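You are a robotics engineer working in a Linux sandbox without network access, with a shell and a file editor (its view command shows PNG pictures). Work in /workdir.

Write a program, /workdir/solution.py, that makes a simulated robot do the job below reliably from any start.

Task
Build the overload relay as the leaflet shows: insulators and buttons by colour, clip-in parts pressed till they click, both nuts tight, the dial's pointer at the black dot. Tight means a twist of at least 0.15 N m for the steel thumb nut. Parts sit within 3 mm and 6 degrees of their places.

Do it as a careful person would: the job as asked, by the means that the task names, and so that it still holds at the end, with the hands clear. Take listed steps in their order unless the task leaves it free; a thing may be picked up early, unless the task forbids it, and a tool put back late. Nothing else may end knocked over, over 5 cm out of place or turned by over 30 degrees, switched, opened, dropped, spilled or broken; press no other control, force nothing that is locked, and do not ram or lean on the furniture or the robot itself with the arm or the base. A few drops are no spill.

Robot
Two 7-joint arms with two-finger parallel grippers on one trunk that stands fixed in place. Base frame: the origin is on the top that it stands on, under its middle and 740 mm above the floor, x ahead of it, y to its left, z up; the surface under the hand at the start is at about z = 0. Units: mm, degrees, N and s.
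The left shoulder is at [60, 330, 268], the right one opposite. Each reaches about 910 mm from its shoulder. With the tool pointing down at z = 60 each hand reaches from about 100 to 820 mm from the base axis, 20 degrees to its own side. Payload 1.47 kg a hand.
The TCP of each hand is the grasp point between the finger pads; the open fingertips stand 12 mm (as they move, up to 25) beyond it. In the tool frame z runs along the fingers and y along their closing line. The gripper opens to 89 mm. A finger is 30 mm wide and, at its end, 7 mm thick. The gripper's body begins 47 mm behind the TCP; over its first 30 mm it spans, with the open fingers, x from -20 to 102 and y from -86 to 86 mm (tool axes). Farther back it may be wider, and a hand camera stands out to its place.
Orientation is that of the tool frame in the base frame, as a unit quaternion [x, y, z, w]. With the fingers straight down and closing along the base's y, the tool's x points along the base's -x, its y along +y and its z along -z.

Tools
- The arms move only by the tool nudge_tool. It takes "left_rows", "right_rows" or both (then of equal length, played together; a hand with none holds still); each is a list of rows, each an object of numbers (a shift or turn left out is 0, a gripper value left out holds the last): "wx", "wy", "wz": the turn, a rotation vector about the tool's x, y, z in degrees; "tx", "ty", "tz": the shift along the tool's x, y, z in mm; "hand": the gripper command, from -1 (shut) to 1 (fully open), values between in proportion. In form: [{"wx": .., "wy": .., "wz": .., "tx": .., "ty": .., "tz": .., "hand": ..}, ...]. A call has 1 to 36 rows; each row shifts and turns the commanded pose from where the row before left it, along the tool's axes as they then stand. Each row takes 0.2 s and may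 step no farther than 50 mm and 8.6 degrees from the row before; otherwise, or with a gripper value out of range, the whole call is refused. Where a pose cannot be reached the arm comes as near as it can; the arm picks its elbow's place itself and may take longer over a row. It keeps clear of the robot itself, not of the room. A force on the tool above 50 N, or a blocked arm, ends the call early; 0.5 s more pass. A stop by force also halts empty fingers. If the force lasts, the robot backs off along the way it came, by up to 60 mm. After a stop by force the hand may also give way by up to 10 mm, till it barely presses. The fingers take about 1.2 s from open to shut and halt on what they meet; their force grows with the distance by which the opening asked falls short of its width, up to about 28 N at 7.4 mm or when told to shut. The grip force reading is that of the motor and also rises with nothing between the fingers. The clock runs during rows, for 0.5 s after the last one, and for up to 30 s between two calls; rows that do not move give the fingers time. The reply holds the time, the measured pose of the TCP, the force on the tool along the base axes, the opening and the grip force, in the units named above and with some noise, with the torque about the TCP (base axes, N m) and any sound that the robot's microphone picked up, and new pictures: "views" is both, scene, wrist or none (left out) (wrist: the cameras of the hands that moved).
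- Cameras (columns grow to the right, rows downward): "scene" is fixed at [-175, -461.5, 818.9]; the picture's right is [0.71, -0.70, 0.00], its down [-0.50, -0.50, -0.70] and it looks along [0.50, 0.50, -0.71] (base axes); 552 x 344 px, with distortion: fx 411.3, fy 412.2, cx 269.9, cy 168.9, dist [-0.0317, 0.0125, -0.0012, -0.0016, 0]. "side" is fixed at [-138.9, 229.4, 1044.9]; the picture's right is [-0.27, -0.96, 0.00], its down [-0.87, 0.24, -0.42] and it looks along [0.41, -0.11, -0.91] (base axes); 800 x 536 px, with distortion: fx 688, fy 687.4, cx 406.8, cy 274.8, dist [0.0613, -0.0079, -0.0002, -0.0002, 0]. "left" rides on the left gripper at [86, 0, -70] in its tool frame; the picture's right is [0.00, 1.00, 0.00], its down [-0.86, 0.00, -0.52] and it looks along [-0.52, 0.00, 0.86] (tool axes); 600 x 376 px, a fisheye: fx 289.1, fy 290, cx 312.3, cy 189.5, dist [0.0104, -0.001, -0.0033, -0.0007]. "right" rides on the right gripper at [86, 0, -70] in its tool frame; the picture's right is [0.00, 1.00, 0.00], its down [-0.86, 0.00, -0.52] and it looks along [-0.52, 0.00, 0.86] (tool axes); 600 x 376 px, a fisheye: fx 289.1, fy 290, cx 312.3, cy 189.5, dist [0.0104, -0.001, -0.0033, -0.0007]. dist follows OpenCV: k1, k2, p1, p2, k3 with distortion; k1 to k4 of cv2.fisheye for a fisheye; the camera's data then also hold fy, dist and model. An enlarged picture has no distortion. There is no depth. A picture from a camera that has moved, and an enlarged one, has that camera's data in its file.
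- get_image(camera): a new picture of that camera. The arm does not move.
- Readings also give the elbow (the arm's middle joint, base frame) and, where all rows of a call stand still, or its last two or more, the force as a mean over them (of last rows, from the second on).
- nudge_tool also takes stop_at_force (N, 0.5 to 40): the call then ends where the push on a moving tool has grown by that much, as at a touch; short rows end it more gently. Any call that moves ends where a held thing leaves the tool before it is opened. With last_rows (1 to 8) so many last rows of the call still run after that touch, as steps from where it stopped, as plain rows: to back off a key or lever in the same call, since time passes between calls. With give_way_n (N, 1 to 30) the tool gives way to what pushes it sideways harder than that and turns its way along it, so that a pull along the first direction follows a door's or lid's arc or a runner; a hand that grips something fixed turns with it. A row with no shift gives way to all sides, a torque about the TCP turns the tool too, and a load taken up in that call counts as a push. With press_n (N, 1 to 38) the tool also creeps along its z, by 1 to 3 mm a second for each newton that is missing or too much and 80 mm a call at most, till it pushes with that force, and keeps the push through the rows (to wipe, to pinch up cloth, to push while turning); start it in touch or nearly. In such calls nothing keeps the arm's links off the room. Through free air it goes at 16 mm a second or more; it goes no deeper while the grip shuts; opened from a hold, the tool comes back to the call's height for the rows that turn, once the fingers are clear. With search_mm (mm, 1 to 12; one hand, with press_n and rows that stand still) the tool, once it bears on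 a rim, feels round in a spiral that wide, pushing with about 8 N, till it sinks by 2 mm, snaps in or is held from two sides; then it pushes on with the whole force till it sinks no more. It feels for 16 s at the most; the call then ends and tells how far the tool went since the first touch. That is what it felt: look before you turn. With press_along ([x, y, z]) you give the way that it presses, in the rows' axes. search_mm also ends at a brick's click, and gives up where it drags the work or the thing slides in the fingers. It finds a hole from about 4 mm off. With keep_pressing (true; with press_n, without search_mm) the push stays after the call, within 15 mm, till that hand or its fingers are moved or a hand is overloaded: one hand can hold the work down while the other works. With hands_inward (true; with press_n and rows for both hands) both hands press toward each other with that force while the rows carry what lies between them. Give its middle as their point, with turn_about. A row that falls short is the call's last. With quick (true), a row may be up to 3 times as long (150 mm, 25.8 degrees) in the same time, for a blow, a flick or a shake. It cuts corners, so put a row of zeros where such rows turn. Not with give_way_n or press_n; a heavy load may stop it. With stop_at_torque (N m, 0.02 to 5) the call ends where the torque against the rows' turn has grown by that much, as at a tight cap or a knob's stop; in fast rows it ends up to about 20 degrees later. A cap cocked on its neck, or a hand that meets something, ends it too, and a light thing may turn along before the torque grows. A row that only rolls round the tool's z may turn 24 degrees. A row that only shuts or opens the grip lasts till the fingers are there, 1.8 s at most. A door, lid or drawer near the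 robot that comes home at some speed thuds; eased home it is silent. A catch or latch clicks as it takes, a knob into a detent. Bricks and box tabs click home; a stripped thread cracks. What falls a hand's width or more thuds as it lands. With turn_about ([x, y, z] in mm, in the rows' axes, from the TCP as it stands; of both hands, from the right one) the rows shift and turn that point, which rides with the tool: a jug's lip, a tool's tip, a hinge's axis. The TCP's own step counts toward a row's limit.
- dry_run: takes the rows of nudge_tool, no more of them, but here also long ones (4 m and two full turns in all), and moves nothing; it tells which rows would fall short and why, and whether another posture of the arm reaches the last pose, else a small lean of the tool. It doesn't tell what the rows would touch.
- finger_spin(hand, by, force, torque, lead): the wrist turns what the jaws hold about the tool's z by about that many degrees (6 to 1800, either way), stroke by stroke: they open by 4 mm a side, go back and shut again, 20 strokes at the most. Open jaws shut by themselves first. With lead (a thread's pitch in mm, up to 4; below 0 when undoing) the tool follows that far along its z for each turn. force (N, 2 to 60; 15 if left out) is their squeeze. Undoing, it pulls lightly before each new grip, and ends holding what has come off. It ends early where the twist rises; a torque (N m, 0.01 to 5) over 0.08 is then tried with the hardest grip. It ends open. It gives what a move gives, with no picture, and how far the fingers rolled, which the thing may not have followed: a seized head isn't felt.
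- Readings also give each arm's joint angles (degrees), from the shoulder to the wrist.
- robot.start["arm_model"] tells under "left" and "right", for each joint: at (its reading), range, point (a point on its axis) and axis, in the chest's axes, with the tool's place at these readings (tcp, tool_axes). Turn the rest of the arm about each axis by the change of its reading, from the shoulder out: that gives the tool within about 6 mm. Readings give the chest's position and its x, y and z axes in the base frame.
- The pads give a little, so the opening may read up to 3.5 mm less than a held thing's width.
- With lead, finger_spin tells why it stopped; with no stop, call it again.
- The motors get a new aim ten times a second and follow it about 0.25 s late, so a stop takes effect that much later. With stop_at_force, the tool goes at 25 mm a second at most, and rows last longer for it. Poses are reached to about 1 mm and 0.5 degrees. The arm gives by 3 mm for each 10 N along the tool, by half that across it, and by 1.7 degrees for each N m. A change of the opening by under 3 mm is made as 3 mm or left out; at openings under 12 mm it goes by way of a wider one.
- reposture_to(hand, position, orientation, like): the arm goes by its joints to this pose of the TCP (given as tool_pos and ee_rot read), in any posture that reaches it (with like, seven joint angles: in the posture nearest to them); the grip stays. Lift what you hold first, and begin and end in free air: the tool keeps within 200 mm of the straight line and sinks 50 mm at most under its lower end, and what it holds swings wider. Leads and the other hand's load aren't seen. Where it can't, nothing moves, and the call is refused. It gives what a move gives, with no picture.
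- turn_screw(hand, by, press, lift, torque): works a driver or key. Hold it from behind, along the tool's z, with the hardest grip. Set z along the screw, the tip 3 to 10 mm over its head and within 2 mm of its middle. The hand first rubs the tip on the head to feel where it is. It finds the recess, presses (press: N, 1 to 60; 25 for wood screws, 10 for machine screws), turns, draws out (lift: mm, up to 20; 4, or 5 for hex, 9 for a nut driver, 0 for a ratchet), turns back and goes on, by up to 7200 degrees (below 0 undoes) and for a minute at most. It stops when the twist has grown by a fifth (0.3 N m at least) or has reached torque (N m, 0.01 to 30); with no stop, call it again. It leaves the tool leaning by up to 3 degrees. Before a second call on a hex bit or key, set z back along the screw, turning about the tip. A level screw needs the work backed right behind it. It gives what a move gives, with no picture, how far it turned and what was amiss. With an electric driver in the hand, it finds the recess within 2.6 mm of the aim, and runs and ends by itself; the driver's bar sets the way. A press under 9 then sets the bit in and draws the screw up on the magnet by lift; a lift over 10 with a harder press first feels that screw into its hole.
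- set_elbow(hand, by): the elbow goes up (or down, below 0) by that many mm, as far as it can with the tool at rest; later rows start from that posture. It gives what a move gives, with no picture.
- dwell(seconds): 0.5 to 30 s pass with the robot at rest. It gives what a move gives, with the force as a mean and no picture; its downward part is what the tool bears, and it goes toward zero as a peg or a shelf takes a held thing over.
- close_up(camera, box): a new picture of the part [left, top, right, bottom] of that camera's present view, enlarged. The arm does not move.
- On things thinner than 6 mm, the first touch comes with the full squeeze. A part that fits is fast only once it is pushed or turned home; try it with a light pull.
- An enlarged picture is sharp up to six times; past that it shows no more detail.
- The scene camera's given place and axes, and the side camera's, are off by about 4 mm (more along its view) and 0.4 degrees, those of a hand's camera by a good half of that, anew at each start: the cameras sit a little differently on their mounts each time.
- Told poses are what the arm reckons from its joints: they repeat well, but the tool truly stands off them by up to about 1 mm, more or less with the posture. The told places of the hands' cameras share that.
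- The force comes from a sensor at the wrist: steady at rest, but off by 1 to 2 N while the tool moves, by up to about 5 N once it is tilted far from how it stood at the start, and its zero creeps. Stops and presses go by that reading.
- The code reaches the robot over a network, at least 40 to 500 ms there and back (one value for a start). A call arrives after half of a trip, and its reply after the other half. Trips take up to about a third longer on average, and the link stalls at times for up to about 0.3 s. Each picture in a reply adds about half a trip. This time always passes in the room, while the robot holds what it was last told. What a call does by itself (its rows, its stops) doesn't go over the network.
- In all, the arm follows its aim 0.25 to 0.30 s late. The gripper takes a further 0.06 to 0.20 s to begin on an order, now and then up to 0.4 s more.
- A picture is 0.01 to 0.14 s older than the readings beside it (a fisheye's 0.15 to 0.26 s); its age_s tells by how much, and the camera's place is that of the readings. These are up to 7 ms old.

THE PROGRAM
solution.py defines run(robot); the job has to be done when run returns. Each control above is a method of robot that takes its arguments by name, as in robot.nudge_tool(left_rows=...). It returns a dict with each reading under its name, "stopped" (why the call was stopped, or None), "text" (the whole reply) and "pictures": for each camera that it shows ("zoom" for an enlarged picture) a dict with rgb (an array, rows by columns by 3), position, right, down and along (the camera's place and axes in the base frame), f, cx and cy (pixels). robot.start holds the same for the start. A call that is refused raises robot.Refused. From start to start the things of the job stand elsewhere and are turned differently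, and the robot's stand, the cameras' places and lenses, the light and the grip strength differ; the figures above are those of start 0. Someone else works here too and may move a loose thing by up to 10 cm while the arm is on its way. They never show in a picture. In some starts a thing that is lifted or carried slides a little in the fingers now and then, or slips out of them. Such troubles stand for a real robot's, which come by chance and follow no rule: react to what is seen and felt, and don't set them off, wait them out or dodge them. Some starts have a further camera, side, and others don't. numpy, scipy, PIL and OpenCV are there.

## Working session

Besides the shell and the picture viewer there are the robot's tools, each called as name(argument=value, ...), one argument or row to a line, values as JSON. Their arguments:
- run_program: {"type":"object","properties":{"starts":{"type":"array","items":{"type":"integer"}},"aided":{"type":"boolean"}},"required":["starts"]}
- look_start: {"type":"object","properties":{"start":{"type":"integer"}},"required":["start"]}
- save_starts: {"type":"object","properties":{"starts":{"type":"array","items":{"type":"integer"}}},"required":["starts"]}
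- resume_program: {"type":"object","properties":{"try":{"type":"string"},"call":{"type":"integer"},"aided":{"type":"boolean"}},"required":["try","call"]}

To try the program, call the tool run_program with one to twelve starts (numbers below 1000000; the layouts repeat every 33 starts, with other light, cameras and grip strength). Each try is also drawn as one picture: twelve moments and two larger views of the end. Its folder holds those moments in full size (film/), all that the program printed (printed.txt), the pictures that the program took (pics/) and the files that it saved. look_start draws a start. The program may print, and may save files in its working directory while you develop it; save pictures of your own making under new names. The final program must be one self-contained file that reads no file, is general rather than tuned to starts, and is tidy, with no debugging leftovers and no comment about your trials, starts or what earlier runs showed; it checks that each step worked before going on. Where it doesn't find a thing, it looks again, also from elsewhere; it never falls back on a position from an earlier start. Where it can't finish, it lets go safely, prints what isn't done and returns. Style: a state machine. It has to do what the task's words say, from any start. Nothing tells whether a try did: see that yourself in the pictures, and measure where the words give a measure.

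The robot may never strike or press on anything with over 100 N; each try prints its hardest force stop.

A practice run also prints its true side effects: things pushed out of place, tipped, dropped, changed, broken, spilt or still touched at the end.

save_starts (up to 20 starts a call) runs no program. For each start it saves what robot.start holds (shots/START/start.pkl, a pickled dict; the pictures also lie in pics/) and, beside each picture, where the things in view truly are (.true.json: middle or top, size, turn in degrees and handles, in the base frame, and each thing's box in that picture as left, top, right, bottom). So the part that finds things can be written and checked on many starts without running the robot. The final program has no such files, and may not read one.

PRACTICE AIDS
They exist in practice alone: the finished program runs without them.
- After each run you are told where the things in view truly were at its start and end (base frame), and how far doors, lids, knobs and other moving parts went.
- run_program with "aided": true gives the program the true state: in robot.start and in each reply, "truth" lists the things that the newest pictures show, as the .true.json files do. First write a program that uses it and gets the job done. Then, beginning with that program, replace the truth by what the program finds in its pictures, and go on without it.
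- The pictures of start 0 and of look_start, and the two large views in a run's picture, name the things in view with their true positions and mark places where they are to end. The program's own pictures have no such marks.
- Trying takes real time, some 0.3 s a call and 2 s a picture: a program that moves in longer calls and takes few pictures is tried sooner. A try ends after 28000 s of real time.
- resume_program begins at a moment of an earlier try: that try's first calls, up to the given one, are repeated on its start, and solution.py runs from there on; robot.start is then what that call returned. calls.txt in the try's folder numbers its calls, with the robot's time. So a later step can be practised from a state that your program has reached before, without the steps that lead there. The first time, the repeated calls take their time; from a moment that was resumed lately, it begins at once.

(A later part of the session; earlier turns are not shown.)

```bash
cd /workdir; cat src/s3_parts.py src/s8_rig.py
```

```text
# ---------------------------------------------------------------------------------------
# The kinds of parts: how they lie, how they are taken and where they go
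# ---------------------------------------------------------------------------------------

UPRIGHT = np.eye(4)
POINTING_DOWN = turn(y=180)


def spun(attitude, period, pitch=12):
    return [turn(z=angle) @ attitude for angle in np.arange(0, period, pitch)]


ONE_WAY, TWO_WAYS, ROUND = [UPRIGHT], spun(UPRIGHT, 360, 180), spun(UPRIGHT, 360, 15)
ON_RIM_OR_TOP = [spun(turn(x=90), 360, 15), [turn(x=180)]]


def either_way_up(symmetries, height):
    return symmetries + [symmetry @ shift(z=height) @ turn(y=180) for symmetry in symmetries]


class Use(enum.Enum):
    """What a hold serves for: to fit the part, to pass it to the other hand, to tip it over or to move it."""

    FIT, PASS, TIP, MOVE = range(4)


class Hold:
    """A way to take a part. tool is the tool's pose in the part's frame.

    In a leaning hold the lower corners of the fingertips reach as deep as the upright tips would,
    and the tips' edges cross the part's middle higher up, by rise.
    """

    def __init__(self, use, pointing, closing, width, tips, cost=0.0, rolls=TWO_WAYS, lean=0.0, rise=4.0):
        self.use = Use.MOVE if use is Use.FIT and abs(lean) > 15 else use
        self.width, self.cost, self.rolls = width, cost + abs(lean) / 3, rolls
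        pose = shift(*tips)
        pose[:3, :3] = np.array([np.cross(closing, pointing), closing, pointing]).T
        sine, cosine = abs(np.sin(np.radians(lean))), np.cos(np.radians(lean))
        forward = np.sign(lean) * cosine * max(16 - rise / max(sine, 0.01), 0)
        self.tool = pose @ shift(forward, 0, -16 * sine) @ turn(y=lean) @ shift(z=-fingertip(width))

    def bites(self, shape):
        """Whether both pads touch the part well within their rims."""
        pad = np.mgrid[-14:15, 0:1, -16:-1].reshape(3, -1).T + (0, self.width / 2, fingertip(self.width))
        return all(shape.distance(apply(self.tool, pad * (1, side, 1))).min() < 0.04 for side in SIDES)


def leaning(*hold):
    return [Hold(*hold, lean=lean) for lean in range(-36, 37, 12)]


def squat_holds(width, height):
    """More holds on a squat round part: shallow ones, to get it out of a corner, and those for when
    it lies on its rim or its top, in which it turns upright as the camera is raised."""
    return ([Hold(Use.MOVE, -Z, turn(z=yaw)[:3, 0], width, (0, 0, 1.2), 2, lean=lean, rise=height - 4.6)
             for lean in (21, 27, 33) for yaw in (0, 5, 10)]
            + [Hold(Use.TIP, -Y, -X, width, (0, -3, 16), 0, ONE_WAY),
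               Hold(Use.TIP, Z, X, width, (0, width / 2 - 14, height - 0.8), -4, ONE_WAY, lean=-14)])


def moving_holds(shape):
    """Holds along the axes of a part, down to those with no more than an edge of the pads on it."""
    holds = []
    for (axis, closing, across), side in itertools.product(itertools.permutations((X, Y, Z)), SIDES):
        flats = {solid: (solid.half * (Z if solid.is_round and not closing @ Z else 1)) for solid in shape.bodies}
        low = min((solid.centre - flat) @ across for solid, flat in flats.items()) - 12.5
        high = max((solid.centre + flat) @ across for solid, flat in flats.items()) + 12.5
        for middle in np.linspace(low, high, 2 * int((high - low) / 22) + 3):
            inside = [solid for solid in flats if abs(solid.centre @ across - middle) < solid.half @ across + 17.5]
            ends = [max(inside, key=lambda solid: (end * solid.centre + solid.half) @ closing) for end in SIDES]
            faces = [(solid.centre + end * solid.half) @ closing for solid, end in zip(ends, SIDES)]
            solid = min(ends, key=lambda solid: solid.half @ across)
            overhang = abs(middle - solid.centre @ across) - flats[solid] @ across
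            depth = min(solid.half @ axis - 0.7, 8 - flats[solid] @ axis, 2.5)
            if overhang < 13 and np.ptp(faces) < 80:
                tips = (solid.centre @ axis + side * depth) * axis + middle * across + np.mean(faces) * closing
                cost = 6 + abs(middle - shape.centre @ across) / 8
                holds += [Hold(Use.MOVE, side * axis, closing, np.ptp(faces), tips, cost, lean=lean)
                          for lean in ((0, -24, 24) if overhang < 1 else (0,))]
    return holds


class Kind:
    """laid, fallen: groups of the ways it rests when laid out, and of those only after a fall.

    symmetries: the moves that leave it as it is; likenesses: those that leave its outer form.
    """

    def __init__(self, name, shape, tint, laid, fallen, symmetries, holds, likenesses=None):
        self.name, self.shape, self.tint, self.laid, self.attitudes = name, shape, tint, laid, laid + fallen
        self.symmetries, self.likenesses = symmetries, likenesses or symmetries
        self.holds = sorted((hold for hold in holds + moving_holds(shape) if hold.bites(shape)), key=lambda hold: hold.cost)

    def levelled(self, pose):
        """A pose, turned about the part's middle into the nearest attitude in which it rests."""
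        ups = np.array([(group[0] @ likeness)[2, :3] for group in self.attitudes for likeness in self.likenesses])
        up = pose[:3, :3] @ ups[np.argmax(ups @ pose[2, :3])]
        pivot = shift(*apply(pose, self.shape.centre))
        return pivot @ turn(*unit(np.cross(up, Z)) * angle_between(up, Z)) @ inverse(pivot) @ pose


class Thing:
    """A part at a pose; merit tells how well a picture bore that out."""

    def __init__(self, kind, pose, merit=1.0, is_fitted=False):
        self.kind, self.name, self.shape, self.pose, self.merit = kind, kind.name, kind.shape, pose, merit
        self.is_fitted = is_fitted

    @property
    def centre(self):
        return apply(self.pose, self.shape.centre)


KINDS = {kind.name: kind for kind in [
    Kind("barrier", BARRIER, "rust", [spun(UPRIGHT, 180), spun(turn(y=90), 180)], [], either_way_up(TWO_WAYS, 34),
         leaning(Use.FIT, -Z, X, 3, (0, 0, 23)) + leaning(Use.PASS, X, Y, 40, (0.8, 0, 4), 1)
         + leaning(Use.PASS, -Y, X, 3, (0, 9, 3), 1)),
    Kind("heater", HEATER, "copper", [spun(UPRIGHT, 180), spun(turn(x=95), 360)], [spun(turn(y=108), 360)], TWO_WAYS,
         leaning(Use.FIT, -Z, X, 6.7, (0, 0, 24)) + leaning(Use.PASS, -Y, X, 24, (0, -5, 2), 1)
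         + leaning(Use.PASS, -X, Y, 20.1, (-5, 0, 2), 1)),
    Kind("trip bar", TRIP_BAR, "white", [spun(UPRIGHT, 180, 6)], [spun(turn(x=90), 180, 6)], either_way_up(TWO_WAYS, 8),
         leaning(Use.FIT, -Z, Y, 20, (0, 0, 1.5)) + leaning(Use.PASS, -Y, Z, 8, (38, -5, 4), 1)),
    Kind("contact block", BLOCK, "red", [spun(attitude, 360, 8) for attitude in (UPRIGHT, turn(x=90), turn(x=-90))],
         [spun(turn(y=-90), 360, 8)], ONE_WAY,
         leaning(Use.FIT, -Z, Y, 24, (0, 0, 23)) + leaning(Use.PASS, -X, Y, 24, (18, 0, 2), 1)
         + leaning(Use.PASS, -Y, X, 72, (0, -8, 26), 1, ONE_WAY) + leaning(Use.PASS, Y, -X, 72, (0, 8, 26), 1, ONE_WAY)),
    Kind("copper pin", PIN, "copper", [ONE_WAY, spun(turn(x=93), 360)], [], ROUND,
         leaning(Use.FIT, -Z, X, 8, (0, 0, 23)) + leaning(Use.PASS, -Y, X, 13, (0, -3, 4), 1)),
    *[Kind(f"{colour} insulator", shape, colour, [ONE_WAY, spun(turn(x=90), 180, 15)], [], either_way_up(ROUND, 24),
           leaning(Use.FIT, -Z, X, 12.6, (0, 0, 14)) + leaning(Use.PASS, -Y, X, 12.6, (0, -4, -6), 1))
      for colour, shape in INSULATORS.items()],
    Kind("cover", COVER, "grey", [spun(UPRIGHT, 360, 6)], [spun(turn(x=angle), 360, 6) for angle in (90, 180, 270)], ONE_WAY,
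         leaning(Use.FIT, -Z, Y, 26, (0, -15, 30.5))
         + [hold for side in SIDES for hold in leaning(Use.PASS, Z, Y, 3, (0, 40.5 * side, 16), 1)
            + leaning(Use.PASS, -side * Y, Z, 29, (0, 33 * side, 14.5), 1)]),
    Kind("thumb nut", NUT, "grey", [ONE_WAY], ON_RIM_OR_TOP, ROUND,
         leaning(Use.FIT, -Z, X, 21.3, (0, 0, 3)) + squat_holds(21.3, 12)),
    *[Kind(f"{colour} button", shape, colour, [ONE_WAY], ON_RIM_OR_TOP, ROUND,
           leaning(Use.FIT, -Z, X, 14.8, (0, 0, 2.5)) + squat_holds(14.8, 13)) for colour, shape in BUTTONS.items()],
    Kind("dial", DIAL, "white", [ROUND], ON_RIM_OR_TOP, ONE_WAY,
         leaning(Use.FIT, -Z, Y, 22.9, (0, 0, 2.5)) + squat_holds(22.9, 12), likenesses=ROUND)]}


class Job:
    """A part to be fitted: its seat in the bench frame, and how far over it the part meets its guides.

    push: the fingers' opening and the height on the part at which they can press it from above.
    """

    def __init__(self, name, u, v, z, entry, fastening, push=None):
        self.kind, self.seat, self.entry, self.fastening, self.push = KINDS[name], shift(u, v, z), entry, fastening, push


JOBS = ([Job("barrier", u, HEATER_ROW, FLOOR, 21, "lay") for u in (-20, 20)]
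        + [Job("heater", u, HEATER_ROW, FLOOR, 7, "clip") for u in POLES]
        + [Job("trip bar", 0, HEATER_ROW, 50, 9, "lay"), Job("contact block", 0, STUD_ROW, FLOOR, 9, "clip", (14, 36))]
        + [Job("copper pin", u, PIN_ROW, FLOOR, 12, "clip") for u in POLES]
        + [Job(f"{colour} insulator", u, PIN_ROW, 35, 34, "lay") for u, colour in zip(POLES, PHASES)]
        + [Job("cover", 0, 12, 36, 14, "lay")]
        + [Job("thumb nut", u, STUD_ROW, 65, 10, "screw") for u in STUDS]
        + [Job(f"{colour} button", u, STUD_ROW, 65, 9, "clip", (0, 13)) for colour, u in zip(BUTTONS, STEMS)]
        + [Job("dial", STEMS[2], STUD_ROW, 66, 8, "clip", (0, 12))])


# ---------------------------------------------------------------------------------------
# The robot: readings, moves and pictures
# ---------------------------------------------------------------------------------------

WIDEST = 88.8


def other_hand(hand):
    return HANDS[hand == "left"]


def row_of(move):
    return dict(zip(("tx", "ty", "tz", "wx", "wy", "wz"), map(float, (*move[:3, 3], *turn_of(move)))))


def grip_row(gap):
    return {"hand": float(np.clip(2 * gap / WIDEST - 1, -1, 1))}


class Rig:
    def __init__(self, robot):
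        self.robot, self.reading = robot, robot.start
        self.arms = {hand: Arm(hand, robot.start) for hand in HANDS}
        self.world = World(self.arms)
        self.lenses = {hand: View(robot.start["pictures"][hand], self.tool(hand)) for hand in HANDS}
        self.mounts = {hand: np.zeros(6) for hand in HANDS}
        self.whites = {hand: np.ones(3) for hand in HANDS}
        self.rests = {hand: self.posture(hand) for hand in HANDS}
        self.trails = {hand: [self.posture(hand)] for hand in HANDS}
        self.loads = dict.fromkeys(HANDS)
        self.is_still, self.has_clicked = True, False

    def tool(self, hand):
        pose = shift(*self.reading[f"{hand}_tool_pos"])
        pose[:3, :3] = Rotation.from_quat(self.reading[f"{hand}_ee_rot"]).as_matrix()
        return pose

    def posture(self, hand):
        return np.array(self.reading[f"{hand}_joint angles"])

    def gap(self, hand):
        return self.reading[f"{hand}_finger_gap"]

    def force(self, hand):  #D
        return np.array(self.reading[f"{hand}_force"])  #D
#D
    def twist(self, hand):
        """The torque against a turn about the tool's z."""
        return -self.tool(hand)[:3, 2] @ self.reading[f"{hand}_torque"]

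    def call(self, control, **arguments):
        try:
            self.reading = getattr(self.robot, control)(**arguments)
        except self.robot.Refused as refusal:
            raise OutOfReach(f"{control} was refused: {refusal}") from refusal
        self.is_still = control == "dwell"
        self.has_clicked |= any(sound in str(self.reading.get("heard")) for sound in ("snap", "click"))
        return self.reading

    def pause(self, seconds=0.5):
        self.call("dwell", seconds=seconds)

    def play(self, hand, rows, **options):
        """Plays rows; tells why they were stopped, if they were."""
        for first in range(0, len(rows), 36):
            if self.call("nudge_tool", **{f"{hand}_rows": rows[first:first + 36]}, **options)["stopped"]:
                break
        return self.reading["stopped"]

    def rows_to(self, hand, goal, pace):
        here = self.tool(hand)
        distance, angle = apart(here, goal)
        poses = [between(here, goal, s) for s in np.linspace(0, 1, int(max(distance / pace, angle / 6)) + 2)]
        return [row_of(inverse(a) @ b) for a, b in zip(poses, poses[1:])]

    def move(self, hand, goal, pace, **options):
        """Moves the tool in a straight line; tells whether it met something."""
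        for _ in range(2):
            if self.play(hand, self.rows_to(hand, goal, pace), **options):
                return True
            if max(apart(self.tool(hand), goal)) < 3:
                return False
        raise Trouble(f"the {hand} hand fell short")

    def glide(self, hand, goal, pace=20.0):
        if self.move(hand, goal, pace):
            raise Trouble(f"the {hand} hand was stopped on its way")

    def back_off(self, hand, goal, pace):
        """Draws the tool away. A press leaves the arm's aim off the tool; a first step that gives way mends that."""
        here = self.tool(hand)
        self.play(hand, self.rows_to(hand, between(here, goal, 6 / apart(here, goal)[0]), 4), give_way_n=5)
        self.glide(hand, goal, pace)

    def touch(self, hand, goal, force=6.0):
        return self.move(hand, goal, 3.0, stop_at_force=force)

    def feel_way(self, hand, goal):
        """Goes slowly where nothing should be in the way."""
        if self.touch(hand, goal) and apart(self.tool(hand), goal)[0] > 2.5:
            raise Trouble(f"the {hand} hand met something on its way")

    def grip(self, hand, gap):
        self.play(hand, [grip_row(gap)])

    def balls(self, hand, posture):
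        arm = self.arms[hand]
        return np.concatenate([arm.balls(posture[None])[0],
                               carry_balls(arm.tools(posture[None]), hand_balls(self.gap(hand)))[0]])

    def planner(self, hand, *gaps, load=None, but=None, beside=None):
        """gaps: the openings that need room; load: a shape and its pose in the tool frame;
        but: a thing that is no obstacle; beside: the postures of the other arm, if it is not to rest."""
        other = other_hand(hand)
        balls = np.unique(np.concatenate([hand_balls(gap) for gap in gaps or [self.gap(hand)]]), axis=0)
        if load is not None:
            balls = np.concatenate([balls, carry_balls(load[1][None], load[0].balls())[0]])
        other_balls = np.concatenate([self.balls(other, posture) for posture in beside or [self.rests[other]]])
        return Planner(self.arms[hand], self.world, other_balls, balls, but)

    def make_room(self, point):
        """Chooses how each arm rests: swivelled outward, clear of the other arm reaching for a point."""
        swivels = np.arange(-170, 61, 5)
        postures = np.concatenate([shape + np.outer(swivels, np.eye(7)[0]) for shape in (DRAWN_IN, HELD_UP)])
        for hand, arm in self.arms.items():
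            elbow = (0.7 * self.arms[other_hand(hand)].shoulder + 0.3 * point)[:2]
            reaching = np.concatenate([np.linspace((*point[:2], 120, 0), (*point[:2], 400, 0), 6),
                                       np.linspace((*point[:2], 300, 0), (*elbow, 480, 20), 10)])
            free = Planner(arm, self.world, self.world.keep_out * (1, 1, 1, 0), hand_balls(WIDEST)).clearance(postures)
            room = ball_gap(arm.balls(postures)[:, arm.ball_link >= 2], reaching)
            costs = (20 * np.maximum(26 - free, 0) - 2 * np.minimum(room, 140) + 2 * np.maximum(postures[:, 0] + 40, 0)
                     + np.abs(postures[:, 0] + 65) / 10 + np.abs(postures - self.rests[hand]).max(1) / 12)
            self.rests[hand] = postures[costs.argmin()]

    def travel(self, hand, posture, opening=None):
        """Sends an arm to a posture, to stand there with an opening, and the other arm to rest."""
        other = other_hand(hand)
        going, resting = (hand, posture, opening), (other, self.rests[other], None)
        for order in ((resting, going), (going, resting), ((hand, self.rests[hand], None), resting, going)):
            with contextlib.suppress(OutOfReach):
                for move in order:
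                    self.swing_open(*move)
                return
        raise OutOfReach(f"there is no free way for the {hand} arm")

    def swing_open(self, hand, posture, opening):
        if opening is not None and opening < self.gap(hand) - 1:
            self.withdraw(hand)
            self.grip(hand, opening)
        self.swing(hand, posture)
        if opening is not None and opening > self.gap(hand) + 1:
            self.grip(hand, opening)

    def present_planner(self, hand):
        return self.planner(hand, load=self.loads[hand], beside=[self.posture(other_hand(hand))])

    def withdraw(self, hand):
        move = self.present_planner(hand).way_out(self.posture(hand))
        if np.linalg.norm(move[:3, 3]) > 1:
            self.back_off(hand, self.tool(hand) @ move, 10)

    def swing(self, hand, goal):
        arm = self.arms[hand]
        for _ in range(3):
            distance, angle = apart(*arm.tools(np.array([self.posture(hand), goal])))
            if distance < 3 and angle < 1.5 and arm.alike(self.posture(hand), goal):
                return
            self.withdraw(hand)
            way = [self.posture(hand)] + self.present_planner(hand).path(self.posture(hand), goal, self.trails[hand])
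            if all(self.follow(hand, *leg) for leg in zip(way, way[1:])):
                return
        raise Trouble(f"the {hand} arm did not get where it was sent")

    def follow(self, hand, start, end):
        """Moves by the joints, in stretches as long as the robot takes; tells if it kept to the line."""
        line = np.linspace(start, end, int(np.abs(end - start).max() / 15) + 2)
        while len(line) > 1:
            reached = next((k for k in range(len(line) - 1, 0, -1) if self.reposture(hand, line[0], line[k])), None)
            if reached is None:
                raise OutOfReach(f"the {hand} arm refuses its way")
            line = line[reached:]
            self.trails[hand].append(line[0])
            if not self.arms[hand].alike(self.posture(hand), line[0]):
                return False
        return True

    def reposture(self, hand, start, end):
        """Tries one stretch, if the tool neither strays on it nor has the wrist flip in one go."""
        tools = self.arms[hand].tools(np.linspace(start, end, 13))
        places = tools[:, :3, 3]
        bow = np.linalg.norm(places - np.linspace(places[0], places[-1], 13), axis=1).max()
        if bow > 110 or places[:, 2].min() < min(places[0, 2], places[-1, 2]) - 25 or abs(end[4] - start[4]) > 60:
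            return False
        try:
            self.call("reposture_to", hand=hand, position=places[-1].tolist(), like=end.tolist(),
                      orientation=Rotation.from_matrix(tools[-1, :3, :3]).as_quat().tolist())
        except OutOfReach:
            return False
        if self.reading["stopped"]:
            raise Trouble(f"the {hand} arm was stopped on its way")
        return True

    def snap(self, hand, target=None, width=None):
        """An enlarged picture of a hand's camera: about that many mm round a point, or all that it sees."""
        if not self.is_still:
            self.pause()
        lens, tool = self.lenses[hand], self.tool(hand)
        corners = [0, 0, *lens.size]
        if target is not None:
            camera = tool @ inverse(lens.tool) @ lens.corrected(self.mounts[hand])
            half = np.clip(lens.focal[0] * np.arctan(width / 2 / np.linalg.norm(target - camera[:3, 3])), 30, 180)
            middle = np.clip(lens.project(target, camera), half, lens.size - half)
            corners = [*(middle - half), *(middle + half)]
        picture = self.robot.close_up(camera=hand, box=np.round(corners).astype(int).tolist())["pictures"]["zoom"]
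        view = View(picture, tool, self.mounts[hand])
        view.white = self.whites[hand]
        view.hands = in_sight(view, [(hand_shape(self.gap(side)), self.tool(side)) for side in HANDS])
        view.arm_balls = np.concatenate([self.arms[side].balls(self.posture(side)[None])[0] for side in HANDS])
        return view

    def outlooks(self, planners, poses, costs, points):
        """Gives hands and postures that see some points from one of the tool poses, the best first."""
        options = set()
        for hand, planner in planners.items():
            postures, which = planner.postures(poses)
            if len(which):
                totals = costs[which] + planner.strain(postures) + np.abs(postures - self.posture(hand)).max(1) / 200
                free = planner.clearance(postures) > TRAVEL_MARGIN + 8
                options |= {(cost, False, hand, tuple(posture)) for cost, posture in zip(totals[free], postures[free])}
        while options:
            cost, is_rated, hand, posture = best = min(options)
            options.remove(best)
            if is_rated:
                yield hand, np.array(posture)
                options = {option for option in options if option[2] != hand or abs(option[3][0] - posture[0]) > 12}
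            else:
                options.add((cost + 8 * planners[hand].blindness(np.array(posture), points), True, hand, posture))

    def look_from(self, planners, poses, costs, points, send):
        """Sends a hand to the best outlook to which there is a way; tells which hand."""
        for hand, posture in itertools.islice(self.outlooks(planners, poses, costs, np.array(points)), 4):
            with contextlib.suppress(OutOfReach):
                send(hand, posture, WIDEST)
                return hand
        raise OutOfReach("no hand can look from there")
```

```bash
cd /workdir; cat src/sc_fit.py src/sd_main.py
```

```text
# ---------------------------------------------------------------------------------------
# Fitting parts
# ---------------------------------------------------------------------------------------

HOVER, AIMING_HEIGHT = 100.0, 48.0
THREAD_START, PITCH, NUT_ROOM = 6.2, 1.0, 2.3
SNUG, TIGHTENINGS = 0.1, (0.3, 0.3, 0.24, 0.24, 0.19, 0.19)


class Fitter:
    """Fits the part that the carrier holds. seat: where it belongs, as that hand's camera sees it."""

    def __init__(self, rig, carrier, job):
        self.rig, self.carrier, self.world, self.job, self.hand = rig, carrier, rig.world, job, carrier.hand
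        self.name, self.shape = job.kind.name, job.kind.shape
        rig.make_room(apply(self.world.bench, job.seat[:3, 3]))
        self.place, self.hover, self.room = self.plan()
        self.seat = self.world.bench @ self.place
        self.relay = Shape(HOUSING + [solid.shifted(done.seat[:3, 3]) for done in JOBS[:JOBS.index(job)]
                                      if done.fastening == "clip" for solid in done.kind.shape.solids])
        self.cameras = [self.hand]
        self.is_engaged, self.is_fastened = False, job.fastening == "lay"
        rig.has_clicked = False
        self.ih = carrier.in_hand  #D
        print("  room", self.room, [round(float(self.world.clearance(carry_balls(self.over_seat(0)[None], hand_balls(carrier.hold.width + g)))[0]), 1) for g in (0, 2 * self.room)])  #D

    def plan(self):
        """Which way round the part goes in, the posture over it, and how far each finger may open there."""
        job, carrier = self.job, self.carrier
        places = np.array([job.seat @ symmetry for symmetry in job.kind.symmetries])
        tools = self.world.bench @ places @ inverse(carrier.in_hand)
        upright = tilts(tools) < (4 if job.fastening == "screw" else 30)
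        tracks = [[shift(z=rise) @ tool for rise in np.linspace(0, HOVER - job.seat[2, 3], 7)] for tool in tools[upright]]
        for room, margin in ((5, 0.3), (3, 0.3), (2, 0.3), (2, -3)) if tracks else ():
            planner = self.rig.planner(self.hand, carrier.hold.width, carrier.hold.width + 2 * room)
            found = planner.approach(tracks, np.zeros(len(tracks)), margin)
            if found:
                return places[upright][found[0]], found[2], room
        raise OutOfReach(f"the {self.name} can't be brought to its seat as it is held")

    def over_seat(self, height):
        return shift(z=height) @ self.seat @ inverse(self.carrier.in_hand)

    def height(self):
        return (self.carrier.held - self.seat)[2, 3]
#D
    def report(self, tag):  #D
        p = inverse(self.seat) @ self.rig.tool(self.hand) @ (shift(0, 0, self.ih[2, 3]) @ POINTING_DOWN if self.job.fastening == "screw" else self.ih)  #D
        print("   ", tag, p[:3, 3].round(1), turn_of(p).round(1), self.rig.force(self.hand).round(), round(self.rig.twist(self.hand), 3), "gap", self.rig.gap(self.hand), (self.rig.reading["stopped"] or "")[:70], self.rig.reading.get("heard", ""))  #D

    def bring(self):
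        """Brings the part over its seat and measures both there, with both cameras."""
        rig, carrier = self.rig, self.carrier
        rig.travel(self.hand, self.hover)
        carrier.measure()
        with contextlib.suppress(OutOfReach):
            self.post_watcher()
        rig.glide(self.hand, self.over_seat(self.aiming_height()), 10)
        bench, views = self.both_views(carrier.held)
        carrier.measure(views)
        self.seat = bench @ self.place
        self.ih = carrier.in_hand  #D

    def aiming_height(self):
        return max(self.job.entry + 9, AIMING_HEIGHT - self.place[2, 3])

    def post_watcher(self):
        """Brings the other hand's camera to where it sees the held part, across the sight of the first."""
        rig, watcher = self.rig, other_hand(self.hand)
        tool = self.over_seat(self.aiming_height())
        held = tool @ self.carrier.in_hand
        target = apply(held, (0, 0, 5))
        poses = looking_poses(target, 300, (55, 65, 45), 30.0)
        eyes = poses[:, :3, :3] @ LENS + poses[:, :3, 3]
        hand = [(hand_shape(rig.gap(self.hand)), tool)]
        hidden = np.array([behind_bodies(eye, apply(held, self.shape.point[::4]), hand).mean() for eye in eyes])
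        crossing = 1 - (unit(eyes - target) @ unit(apply(tool, LENS) - target)) ** 2
        costs = np.repeat([0, 0.3, 0.6], len(poses) // 3) - 6 * np.minimum(4 * (1 - hidden), 1) * np.minimum(crossing / 0.7, 1)
        costs += 1.5 * (poses[:, :3, 1] @ tool[:3, 1]) ** 2
        postures, _ = rig.arms[self.hand].solve(np.array([rig.tool(self.hand), self.over_seat(0)]), [rig.posture(self.hand)] * 2)
        planner = rig.planner(watcher, WIDEST, beside=list(postures))
        points = target + list(itertools.product((-5, 5), repeat=3))
        self.cameras.append(rig.look_from({watcher: planner}, poses, costs, points, rig.swing_open))

    def sight_relay(self, hand, part):
        """Where a hand's camera puts the relay, which has a little play in the fixture."""
        bench = self.world.bench
        view = self.rig.snap(hand, apply(bench, (0, 0, 25)), 230)
        clipped = [job.kind.shape for job in JOBS if job.fastening == "clip"]
        blockers = in_sight(view, self.world.bodies()[1:] + [(self.shape, part)])
        unclipped = [body for body in blockers if body[0] not in clipped] + [(self.shape, part)]
        fits = []
        for aside in itertools.product((0, -1.5, 1.5), repeat=2):
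            guess = shift(*view.camera[:3, :2] @ aside) @ bench
            plate, rough = fit_pose([view], FIXTURE, guess, level_spread(bench, 2, 2, 0.3, 0.5), (2, 1.3, 1.3, 0.9), blockers)
            relay, fine = fit_pose([view], self.relay, plate, level_spread(bench, 1, 0.1, 0.05, 0.5), (1.5, 1, 0.7, 0.5), unclipped)
            fits.append((rough + fine, relay))
            if min(rough, fine) > 0.7:
                break
        share, relay = max(fits, key=lambda fit: fit[0])
        print("  fixture", hand, len(fits), round(share, 2), (inverse(bench) @ relay)[:3, 3].round(2), turn_of(inverse(bench) @ relay).round(2))  #D
        return relay if share > 0.8 else bench

    def both_views(self, part):
        """Where the working hand's camera puts the relay, and both cameras' pictures of the part, made to agree on that."""
        relays = {hand: self.sight_relay(hand, part) for hand in self.cameras}
        views = [self.rig.snap(hand, apply(part, self.shape.centre), 2 * self.shape.reach + 20) for hand in self.cameras]
        for hand, view in zip(self.cameras, views):
            view.camera = relays[self.hand] @ inverse(relays[hand]) @ view.camera
        return relays[self.hand], views

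    def bear_down(self, force, **options):
        self.rig.play(self.hand, [{}] * 8, press_n=force, press_along=(-self.rig.tool(self.hand)[2, :3]).tolist(), **options)
        self.report("press %d %s" % (force, list(options)[0][:4]))  #D

    def press(self, force):
        """Pushes straight down, giving way sideways, till the tool sinks no more or something clicks."""
        for _ in range(4):
            before = self.rig.tool(self.hand)
            self.bear_down(force, give_way_n=2)
            if self.rig.has_clicked or (before - self.rig.tool(self.hand))[2, 3] < 2:
                return

    def insert(self):
        self.rig.feel_way(self.hand, self.over_seat(self.job.entry + 3))
        self.report("corrected")  #D
        self.sink()

    def sink(self):
        """Lowers the part in its guides, as far as it goes without force."""
        rig, job = self.rig, self.job
        entered = {"lay": max(job.entry / 7, 2), "clip": 4.5, "screw": THREAD_START + 2.0}[job.fastening]
        rig.touch(self.hand, self.over_seat(-4))
        self.report("touch")  #D
        self.carrier.confirm_hold()
        self.press(5)
        if self.height() > max(job.entry - 3, entered):
            self.bear_down(8, search_mm=3)
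            self.press(5)
        for force in (10, 17):
            if entered < self.height() < job.entry - 3:
                self.press(force)
        if self.height() > entered and not rig.has_clicked:
            raise Trouble(f"the {self.name} does not go in")
        self.is_engaged = True

    def fasten(self):
        {"lay": self.release, "clip": self.clip, "screw": self.screw}[self.job.fastening]()

    def click_home(self, forces):
        for force in forces:
            if not self.rig.has_clicked:
                self.press(force)
        self.is_fastened = self.rig.has_clicked

    def clip(self):
        """Presses till it clicks: in the grip, and then from above if the part would slide through the fingers."""
        self.click_home((10, 17, 22) if self.job.push else (10, 17, 24, 31, 38, 38))
        self.release()
        if self.job.push and not self.is_fastened:
            self.push_from_above()

    def upright_tool(self, z):
        """The tool, turned as it is, but pointing straight down at the seat."""
        return shift(*self.seat[:2, 3], z) @ turn(z=heading(-self.rig.tool(self.hand)[:, 0])) @ POINTING_DOWN

    def push_from_above(self):
        rig, (gap, top) = self.rig, self.job.push
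        above, tool = rig.tool(self.hand), self.upright_tool(self.seat[2, 3] + top + fingertip(gap))
        rig.grip(self.hand, gap)
        rig.feel_way(self.hand, shift(z=25) @ tool)
        rig.touch(self.hand, shift(z=-3) @ tool)
        if (rig.tool(self.hand) - tool)[2, 3] < 10:
            self.click_home((17, 24, 31, 38, 38))
        rig.grip(self.hand, gap + 12)
        rig.back_off(self.hand, above, 20)

    def free_rolls(self):
        """The least and the most that the tool can be rolled from where it stands."""
        rig, arm = self.rig, self.rig.arms[self.hand]
        rolls = np.arange(-240, 241, 6)
        postures = rig.posture(self.hand) + np.outer(rolls * arm.axes[6, 2], np.eye(7)[6])
        planner = rig.planner(self.hand, 12, beside=[rig.posture(other_hand(self.hand))])
        barred = (planner.clearance(postures, 0) < -1) | (postures[:, 6] < arm.low[6] + 15) | (postures[:, 6] > arm.high[6] - 15)
        return max(rolls[barred & (rolls < 0)], default=-246) + 6, min(rolls[barred & (rolls > 0)], default=246) - 6

    def stroke(self, begin, wrist, rows, torque):
        """Takes a new grip on the nut and turns it; tells whether the twist rose to a torque.

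        The fingers open only just clear of the nut, for the stems and the label stand close.
        """
        rig, hand = self.rig, self.hand
        back = (wrist - rig.posture(hand)[6]) * rig.arms[hand].axes[6, 2]
        rig.play(hand, [grip_row(self.carrier.hold.width + 2 * NUT_ROOM)] + [{"wz": float(back / 11)}] * 11)
        rig.glide(hand, begin)
        rig.grip(hand, 0)
        self.carrier.confirm_hold()
        stopped = rig.play(hand, rows, stop_at_torque=torque)
        self.report("stroke %.2f" % torque)  #D
        return "torque" in (stopped or "")

    def screw(self):
        """Runs the nut down stroke by stroke, then tightens it as hard as the grip allows."""
        rig, hand, height = self.rig, self.hand, self.height()
        least, most = self.free_rolls()
        first = max(least, min(most, 96) - 192)
        sweep = max(min(most - first, 192) // 12, 4) * 12
        print("  rolls", least, most, first, sweep)  #D
        wrist = rig.posture(hand)[6] + first * rig.arms[hand].axes[6, 2]
        start = self.upright_tool(rig.tool(hand)[2, 3]) @ turn(z=first)
        for turns in np.arange(0.3, 1.7 * THREAD_START / PITCH, sweep / 360):
            begin = shift(z=-min(turns * PITCH, height - 0.9)) @ start
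            if self.stroke(begin, wrist, [{"wz": 12.0}] * (sweep // 12), SNUG):
                break
        self.is_fastened = any(self.stroke(begin, wrist, [{"wz": min(sweep / 36, 3.0)}] * 36, torque) for torque in TIGHTENINGS)
        self.room = NUT_ROOM
        self.release()

    def release(self):
        self.carrier.let_go(self.room)
        self.rig.back_off(self.hand, shift(z=HOVER - self.place[2, 3]) @ self.rig.tool(self.hand), 20)

    def sight_part(self):
        """How the part is seen to lie off its seat, if it is seen there. One camera alone hardly tells its distance."""
        relay, views = self.both_views(self.seat)
        self.seat = relay @ self.place
        guesses = [self.seat @ shift(*offset) for offset in itertools.product((0, -4, 4), (0, -4, 4), (0, 4, 8, 14, 21))]
        pose, share = best_fit(views, self.shape, guesses, level_spread(self.seat, 1.5, 3, 3, 3), self.world.bodies())
        if len(views) == 1:
            ray = apply(pose, self.shape.centre) - views[0].eye
            doubt = 0.35 * np.linalg.norm(ray) / self.shape.reach
            pose = shift(*unit(ray) * np.clip(unit(ray) @ (self.seat - pose)[:3, 3], -doubt, doubt)) @ pose
        print("  seated", best_fit.count, round(share, 2), (inverse(self.seat) @ pose)[:3, 3].round(2), turn_of(inverse(self.seat) @ pose).round(1))  #D
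        return inverse(self.seat) @ pose if share > FAIR_MERIT else None

    def inspect(self):
        """How the part lies off its seat; None if it is gone. A part that has clicked can at most be turned,
        and a tight nut can at most stand too high."""
        offset = self.sight_part()
        if self.job.fastening == "lay" or not self.is_fastened:
            return offset
        if offset is None:
            return np.eye(4)
        return turn(z=heading(offset[:, 0])) if self.job.fastening == "clip" else shift(z=max(offset[2, 3], 0))

    def is_over_seat(self):
        return np.linalg.norm((self.rig.tool(self.hand) - self.seat)[:2, 3]) < 50

    def come_back(self):
        self.rig.swing_open(self.hand, self.hover, self.carrier.hold.width + 2 * self.room)

    def retake(self, offset):
        """Grips the part again where it stands in its guides."""
        carrier, pose = self.carrier, self.seat @ offset
        self.come_back()
        self.rig.feel_way(self.hand, pose @ carrier.grasp)
        carrier.close_on(self.hand, carrier.thing, carrier.hold, pose, carrier.grasp)
        self.ih = carrier.in_hand  #D
        self.sink()


# ---------------------------------------------------------------------------------------
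# The state machine
# ---------------------------------------------------------------------------------------

MOST_SETBACKS, MOST_TRIES_IN_HAND = 16, 3


class State(enum.Enum):
    LOOK_ROUND, CHOOSE, SEARCH, PICK, REGRIP, SET_DOWN, AIM, INSERT, FASTEN, CHECK, RECOVER, FINISH, DONE = range(13)


class Builder:
    """Each state is a method that does its step and gives the next state; any trouble leads to RECOVER."""

    def __init__(self, robot):
        self.rig = Rig(robot)
        self.world, self.scout, self.carrier = self.rig.world, Scout(self.rig), Carrier(self.rig)
        self.jobs = list(JOBS)
        self.thing = self.plan = self.fitter = self.last_place = None
        self.is_oriented, self.setbacks, self.tries_in_hand = False, 0, 0

    def run(self, state=State.LOOK_ROUND):
        while state is not State.DONE:
            if self.setbacks > MOST_SETBACKS:
                state = State.FINISH
            try:
                state = getattr(self, state.name.lower())()
            except Trouble as trouble:
                print(f"{state.name}: {trouble}")
                print("   text:", self.rig.reading["stopped"], self.rig.reading.get("heard"))  #D
                self.setbacks += 1
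                state = State.RECOVER

    def candidates(self):
        return sorted(self.world.loose(self.jobs[0].kind), key=lambda thing: -thing.merit)

    def look_round(self):
        self.scout.rise()
        self.scout.find_bench()
        hand = self.scout.find_leaflet()
        self.scout.calibrate(hand)
        self.scout.calibrate(other_hand(hand))
        self.scout.expect_stocked_parts()
        self.is_oriented, self.last_place = True, self.world.bench[:3, 3]
        self.scout.survey(lambda: not self.world.missing())
        return State.CHOOSE

    def choose(self):
        """Chooses a part for the next job or, if no hand can take one, a part that lies in the way."""
        if not self.jobs:
            return State.FINISH
        checkpoint(self.rig, len(JOBS) - len(self.jobs))  #D
        if not self.candidates():
            return State.SEARCH
        self.thing = self.candidates()[0]
        self.last_place = self.thing.centre
        for thing in self.candidates() + self.world.neighbours(self.thing):
            with contextlib.suppress(OutOfReach):
                self.thing, self.plan, self.last_place = thing, self.carrier.plan_pick(thing), thing.centre
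                return State.PICK
        self.setbacks += 3
        raise Trouble(f"no hand can take the {self.thing.name}")

    def search(self):
        kinds = {wanted.kind for wanted in (self.jobs[0], self.thing) if wanted}
        self.scout.recover_lost(kinds, self.last_place, self.candidates)
        if not self.candidates():
            self.setbacks += 5
            raise Trouble(f"no {self.jobs[0].kind.name} is to be seen")
        return State.CHOOSE

    def pick(self):
        self.tries_in_hand = 0
        self.carrier.pick(self.thing, *self.plan)
        return State.REGRIP

    def regrip(self):
        """Changes the hold on the part, by way of the other hand or the table, till it serves to fit it."""
        self.fitter = None
        if self.thing.kind is self.jobs[0].kind and self.tries_in_hand < MOST_TRIES_IN_HAND:
            with contextlib.suppress(OutOfReach):
                if self.carrier.hold.use is Use.PASS:
                    self.carrier.pass_over()
                if self.carrier.hold.use is Use.FIT:
                    self.fitter = Fitter(self.rig, self.carrier, self.jobs[0])
                    return State.AIM
        return State.SET_DOWN

    def set_down(self):
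        self.carrier.set_down()
        self.setbacks, self.last_place = self.setbacks + 1, self.world.things[-1].centre
        return State.SEARCH

    def aim(self):
        self.fitter.bring()
        return State.INSERT

    def insert(self):
        self.fitter.insert()
        return State.FASTEN

    def fasten(self):
        self.fitter.fasten()
        return State.CHECK

    def check(self):
        """A part that is home ends its job; one that stands in its guides is fastened again; any other is fetched anew."""
        fitter, job = self.fitter, self.jobs[0]
        offset = fitter.inspect()
        if offset is not None:
            distance, angle = apart(offset, np.eye(4))
            if fitter.is_fastened and distance < 2.5 and angle < 5:
                self.world.things.append(Thing(job.kind, self.world.bench @ fitter.place, is_fitted=True))
                self.jobs.pop(0)
                self.fitter, self.setbacks = None, 0
                return State.CHOOSE
            if np.hypot(*offset[:2, 3]) < 2.5 and angle_between(offset[:3, 2], Z) < 5:
                self.setbacks += 3
                fitter.retake(offset)
                return State.FASTEN
            self.world.things.append(Thing(job.kind, fitter.seat @ offset))
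        self.fitter, self.last_place = None, fitter.seat[:3, 3]
        raise Trouble(f"the {job.kind.name} does not sit in its place")

    def recover(self):
        """Finds out whether the part is still held, and gets the hands into free air."""
        carrier, fitter = self.carrier, self.fitter
        self.rig.pause(1.5)
        if not self.is_oriented:
            return State.LOOK_ROUND
        self.leave_engaged_part()
        if carrier.hand and not carrier.is_holding():
            self.last_place = carrier.held[:3, 3]
            carrier.let_go(0)
        for hand in sorted(HANDS, key=lambda hand: hand == carrier.hand):
            self.rig.withdraw(hand)
        if carrier.is_holding():
            self.tries_in_hand += 1
            return State.REGRIP
        if fitter and fitter.is_over_seat():
            fitter.come_back()
            return State.CHECK
        self.fitter = None
        if self.thing in self.world.things:
            self.world.things.remove(self.thing)
        return State.SEARCH

    def leave_engaged_part(self):
        if self.fitter and self.fitter.is_engaged and self.carrier.hand:
            self.fitter.release()

    def finish(self):
        """Puts down what is held, clears the hands and tells what is not done."""
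        with contextlib.suppress(Trouble):
            self.leave_engaged_part()
            if self.carrier.is_holding():
                self.carrier.set_down()
        for hand in HANDS:
            with contextlib.suppress(Trouble):
                self.rig.travel(hand, self.rig.rests[hand])
        print("Not done: " + ", ".join(job.kind.name for job in self.jobs) if self.jobs else "The relay is built.")
        return State.DONE


def run(robot):
    Builder(robot).run()
```

```bash
cd /workdir; for d in runs/046_start*; do echo "$d: $(grep -a 'stroke' $d/log.txt | awk '{printf "%s ", $2; if ($0 ~ /torque/) printf "* "}' | sed 's/\(0.10 \)\{3,\}/…0.10 /g')"; done; grep -a 'stroke' runs/046_start154/log.txt | tail -4 | cut -c1-200
```

```text
runs/046_start134: stroke stroke stroke stroke stroke stroke stroke stroke stroke stroke stroke stroke * stroke * stroke stroke stroke stroke stroke stroke stroke stroke stroke stroke stroke stroke * stroke * 
runs/046_start137: stroke stroke stroke stroke stroke stroke stroke stroke stroke stroke stroke stroke * stroke * stroke stroke stroke stroke stroke stroke stroke stroke stroke stroke stroke stroke * stroke * 
runs/046_start153: stroke stroke stroke stroke stroke stroke stroke stroke stroke stroke stroke stroke * stroke * stroke stroke stroke stroke stroke stroke stroke stroke stroke stroke stroke stroke * stroke * 
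runs/046_start154: stroke stroke stroke stroke stroke stroke stroke stroke stroke stroke stroke stroke * stroke * stroke stroke stroke stroke stroke stroke stroke stroke stroke stroke stroke stroke * stroke * 
runs/046_start157: stroke stroke stroke stroke stroke stroke stroke stroke stroke stroke stroke stroke * stroke * stroke stroke stroke stroke stroke stroke stroke stroke stroke stroke stroke stroke * stroke * 
runs/046_start158: stroke stroke stroke stroke stroke stroke stroke stroke stroke stroke stroke stroke * stroke * stroke stroke stroke stroke stroke stroke stroke stroke stroke stroke stroke stroke * stroke * 
runs/046_start159: stroke stroke stroke stroke stroke stroke stroke stroke stroke stroke stroke stroke * stroke * stroke stroke stroke stroke stroke stroke stroke stroke stroke stroke stroke stroke * stroke * 
runs/046_start163: stroke stroke stroke stroke stroke stroke stroke stroke stroke stroke stroke stroke * stroke * stroke stroke stroke stroke stroke stroke stroke stroke stroke stroke stroke stroke * stroke * 
runs/046_start164: stroke stroke stroke stroke stroke stroke stroke stroke stroke stroke stroke stroke * stroke * stroke stroke stroke stroke stroke stroke stroke stroke stroke stroke stroke stroke * stroke * 
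runs/046_start176: stroke stroke stroke stroke stroke stroke stroke stroke stroke stroke stroke stroke * stroke * stroke stroke stroke stroke stroke stroke stroke stroke stroke stroke stroke stroke * stroke * 
runs/046_start183: stroke stroke stroke stroke stroke stroke stroke stroke stroke stroke stroke stroke * stroke * stroke stroke stroke stroke stroke stroke stroke stroke stroke stroke stroke stroke * stroke * 
runs/046_start192: stroke stroke stroke stroke stroke stroke stroke stroke stroke stroke stroke stroke * stroke * stroke stroke stroke stroke stroke stroke stroke stroke stroke stroke stroke stroke * stroke * 
[873]     stroke 0.10 [-0.2  0.2  1.9] [  0.    0.1 113.8] [ 0.  1. -0.] 0.02 gap 21.2  
[877]     stroke 0.10 [0.1 0.6 0.8] [  0.4  -0.1 113.7] [ 3.  2. -1.] 0.02 gap 22.0  
[881]     stroke 0.10 [-0.3 -0.4  1.4] [  -0.    -0.2 -106.7] [ 0.  1. -0.] -0.01 gap 21.2 stopped in row 6 (left hand): the torque grew by the amount asked; the 
[885]     stroke 0.30 [-0.3 -0.1  0.7] [ -0.1  -0.1 -75.9] [ 0.  1. -0.] -0.06 gap 21.2 stopped in row 8 (left hand): the torque grew by the amount asked; the 
```

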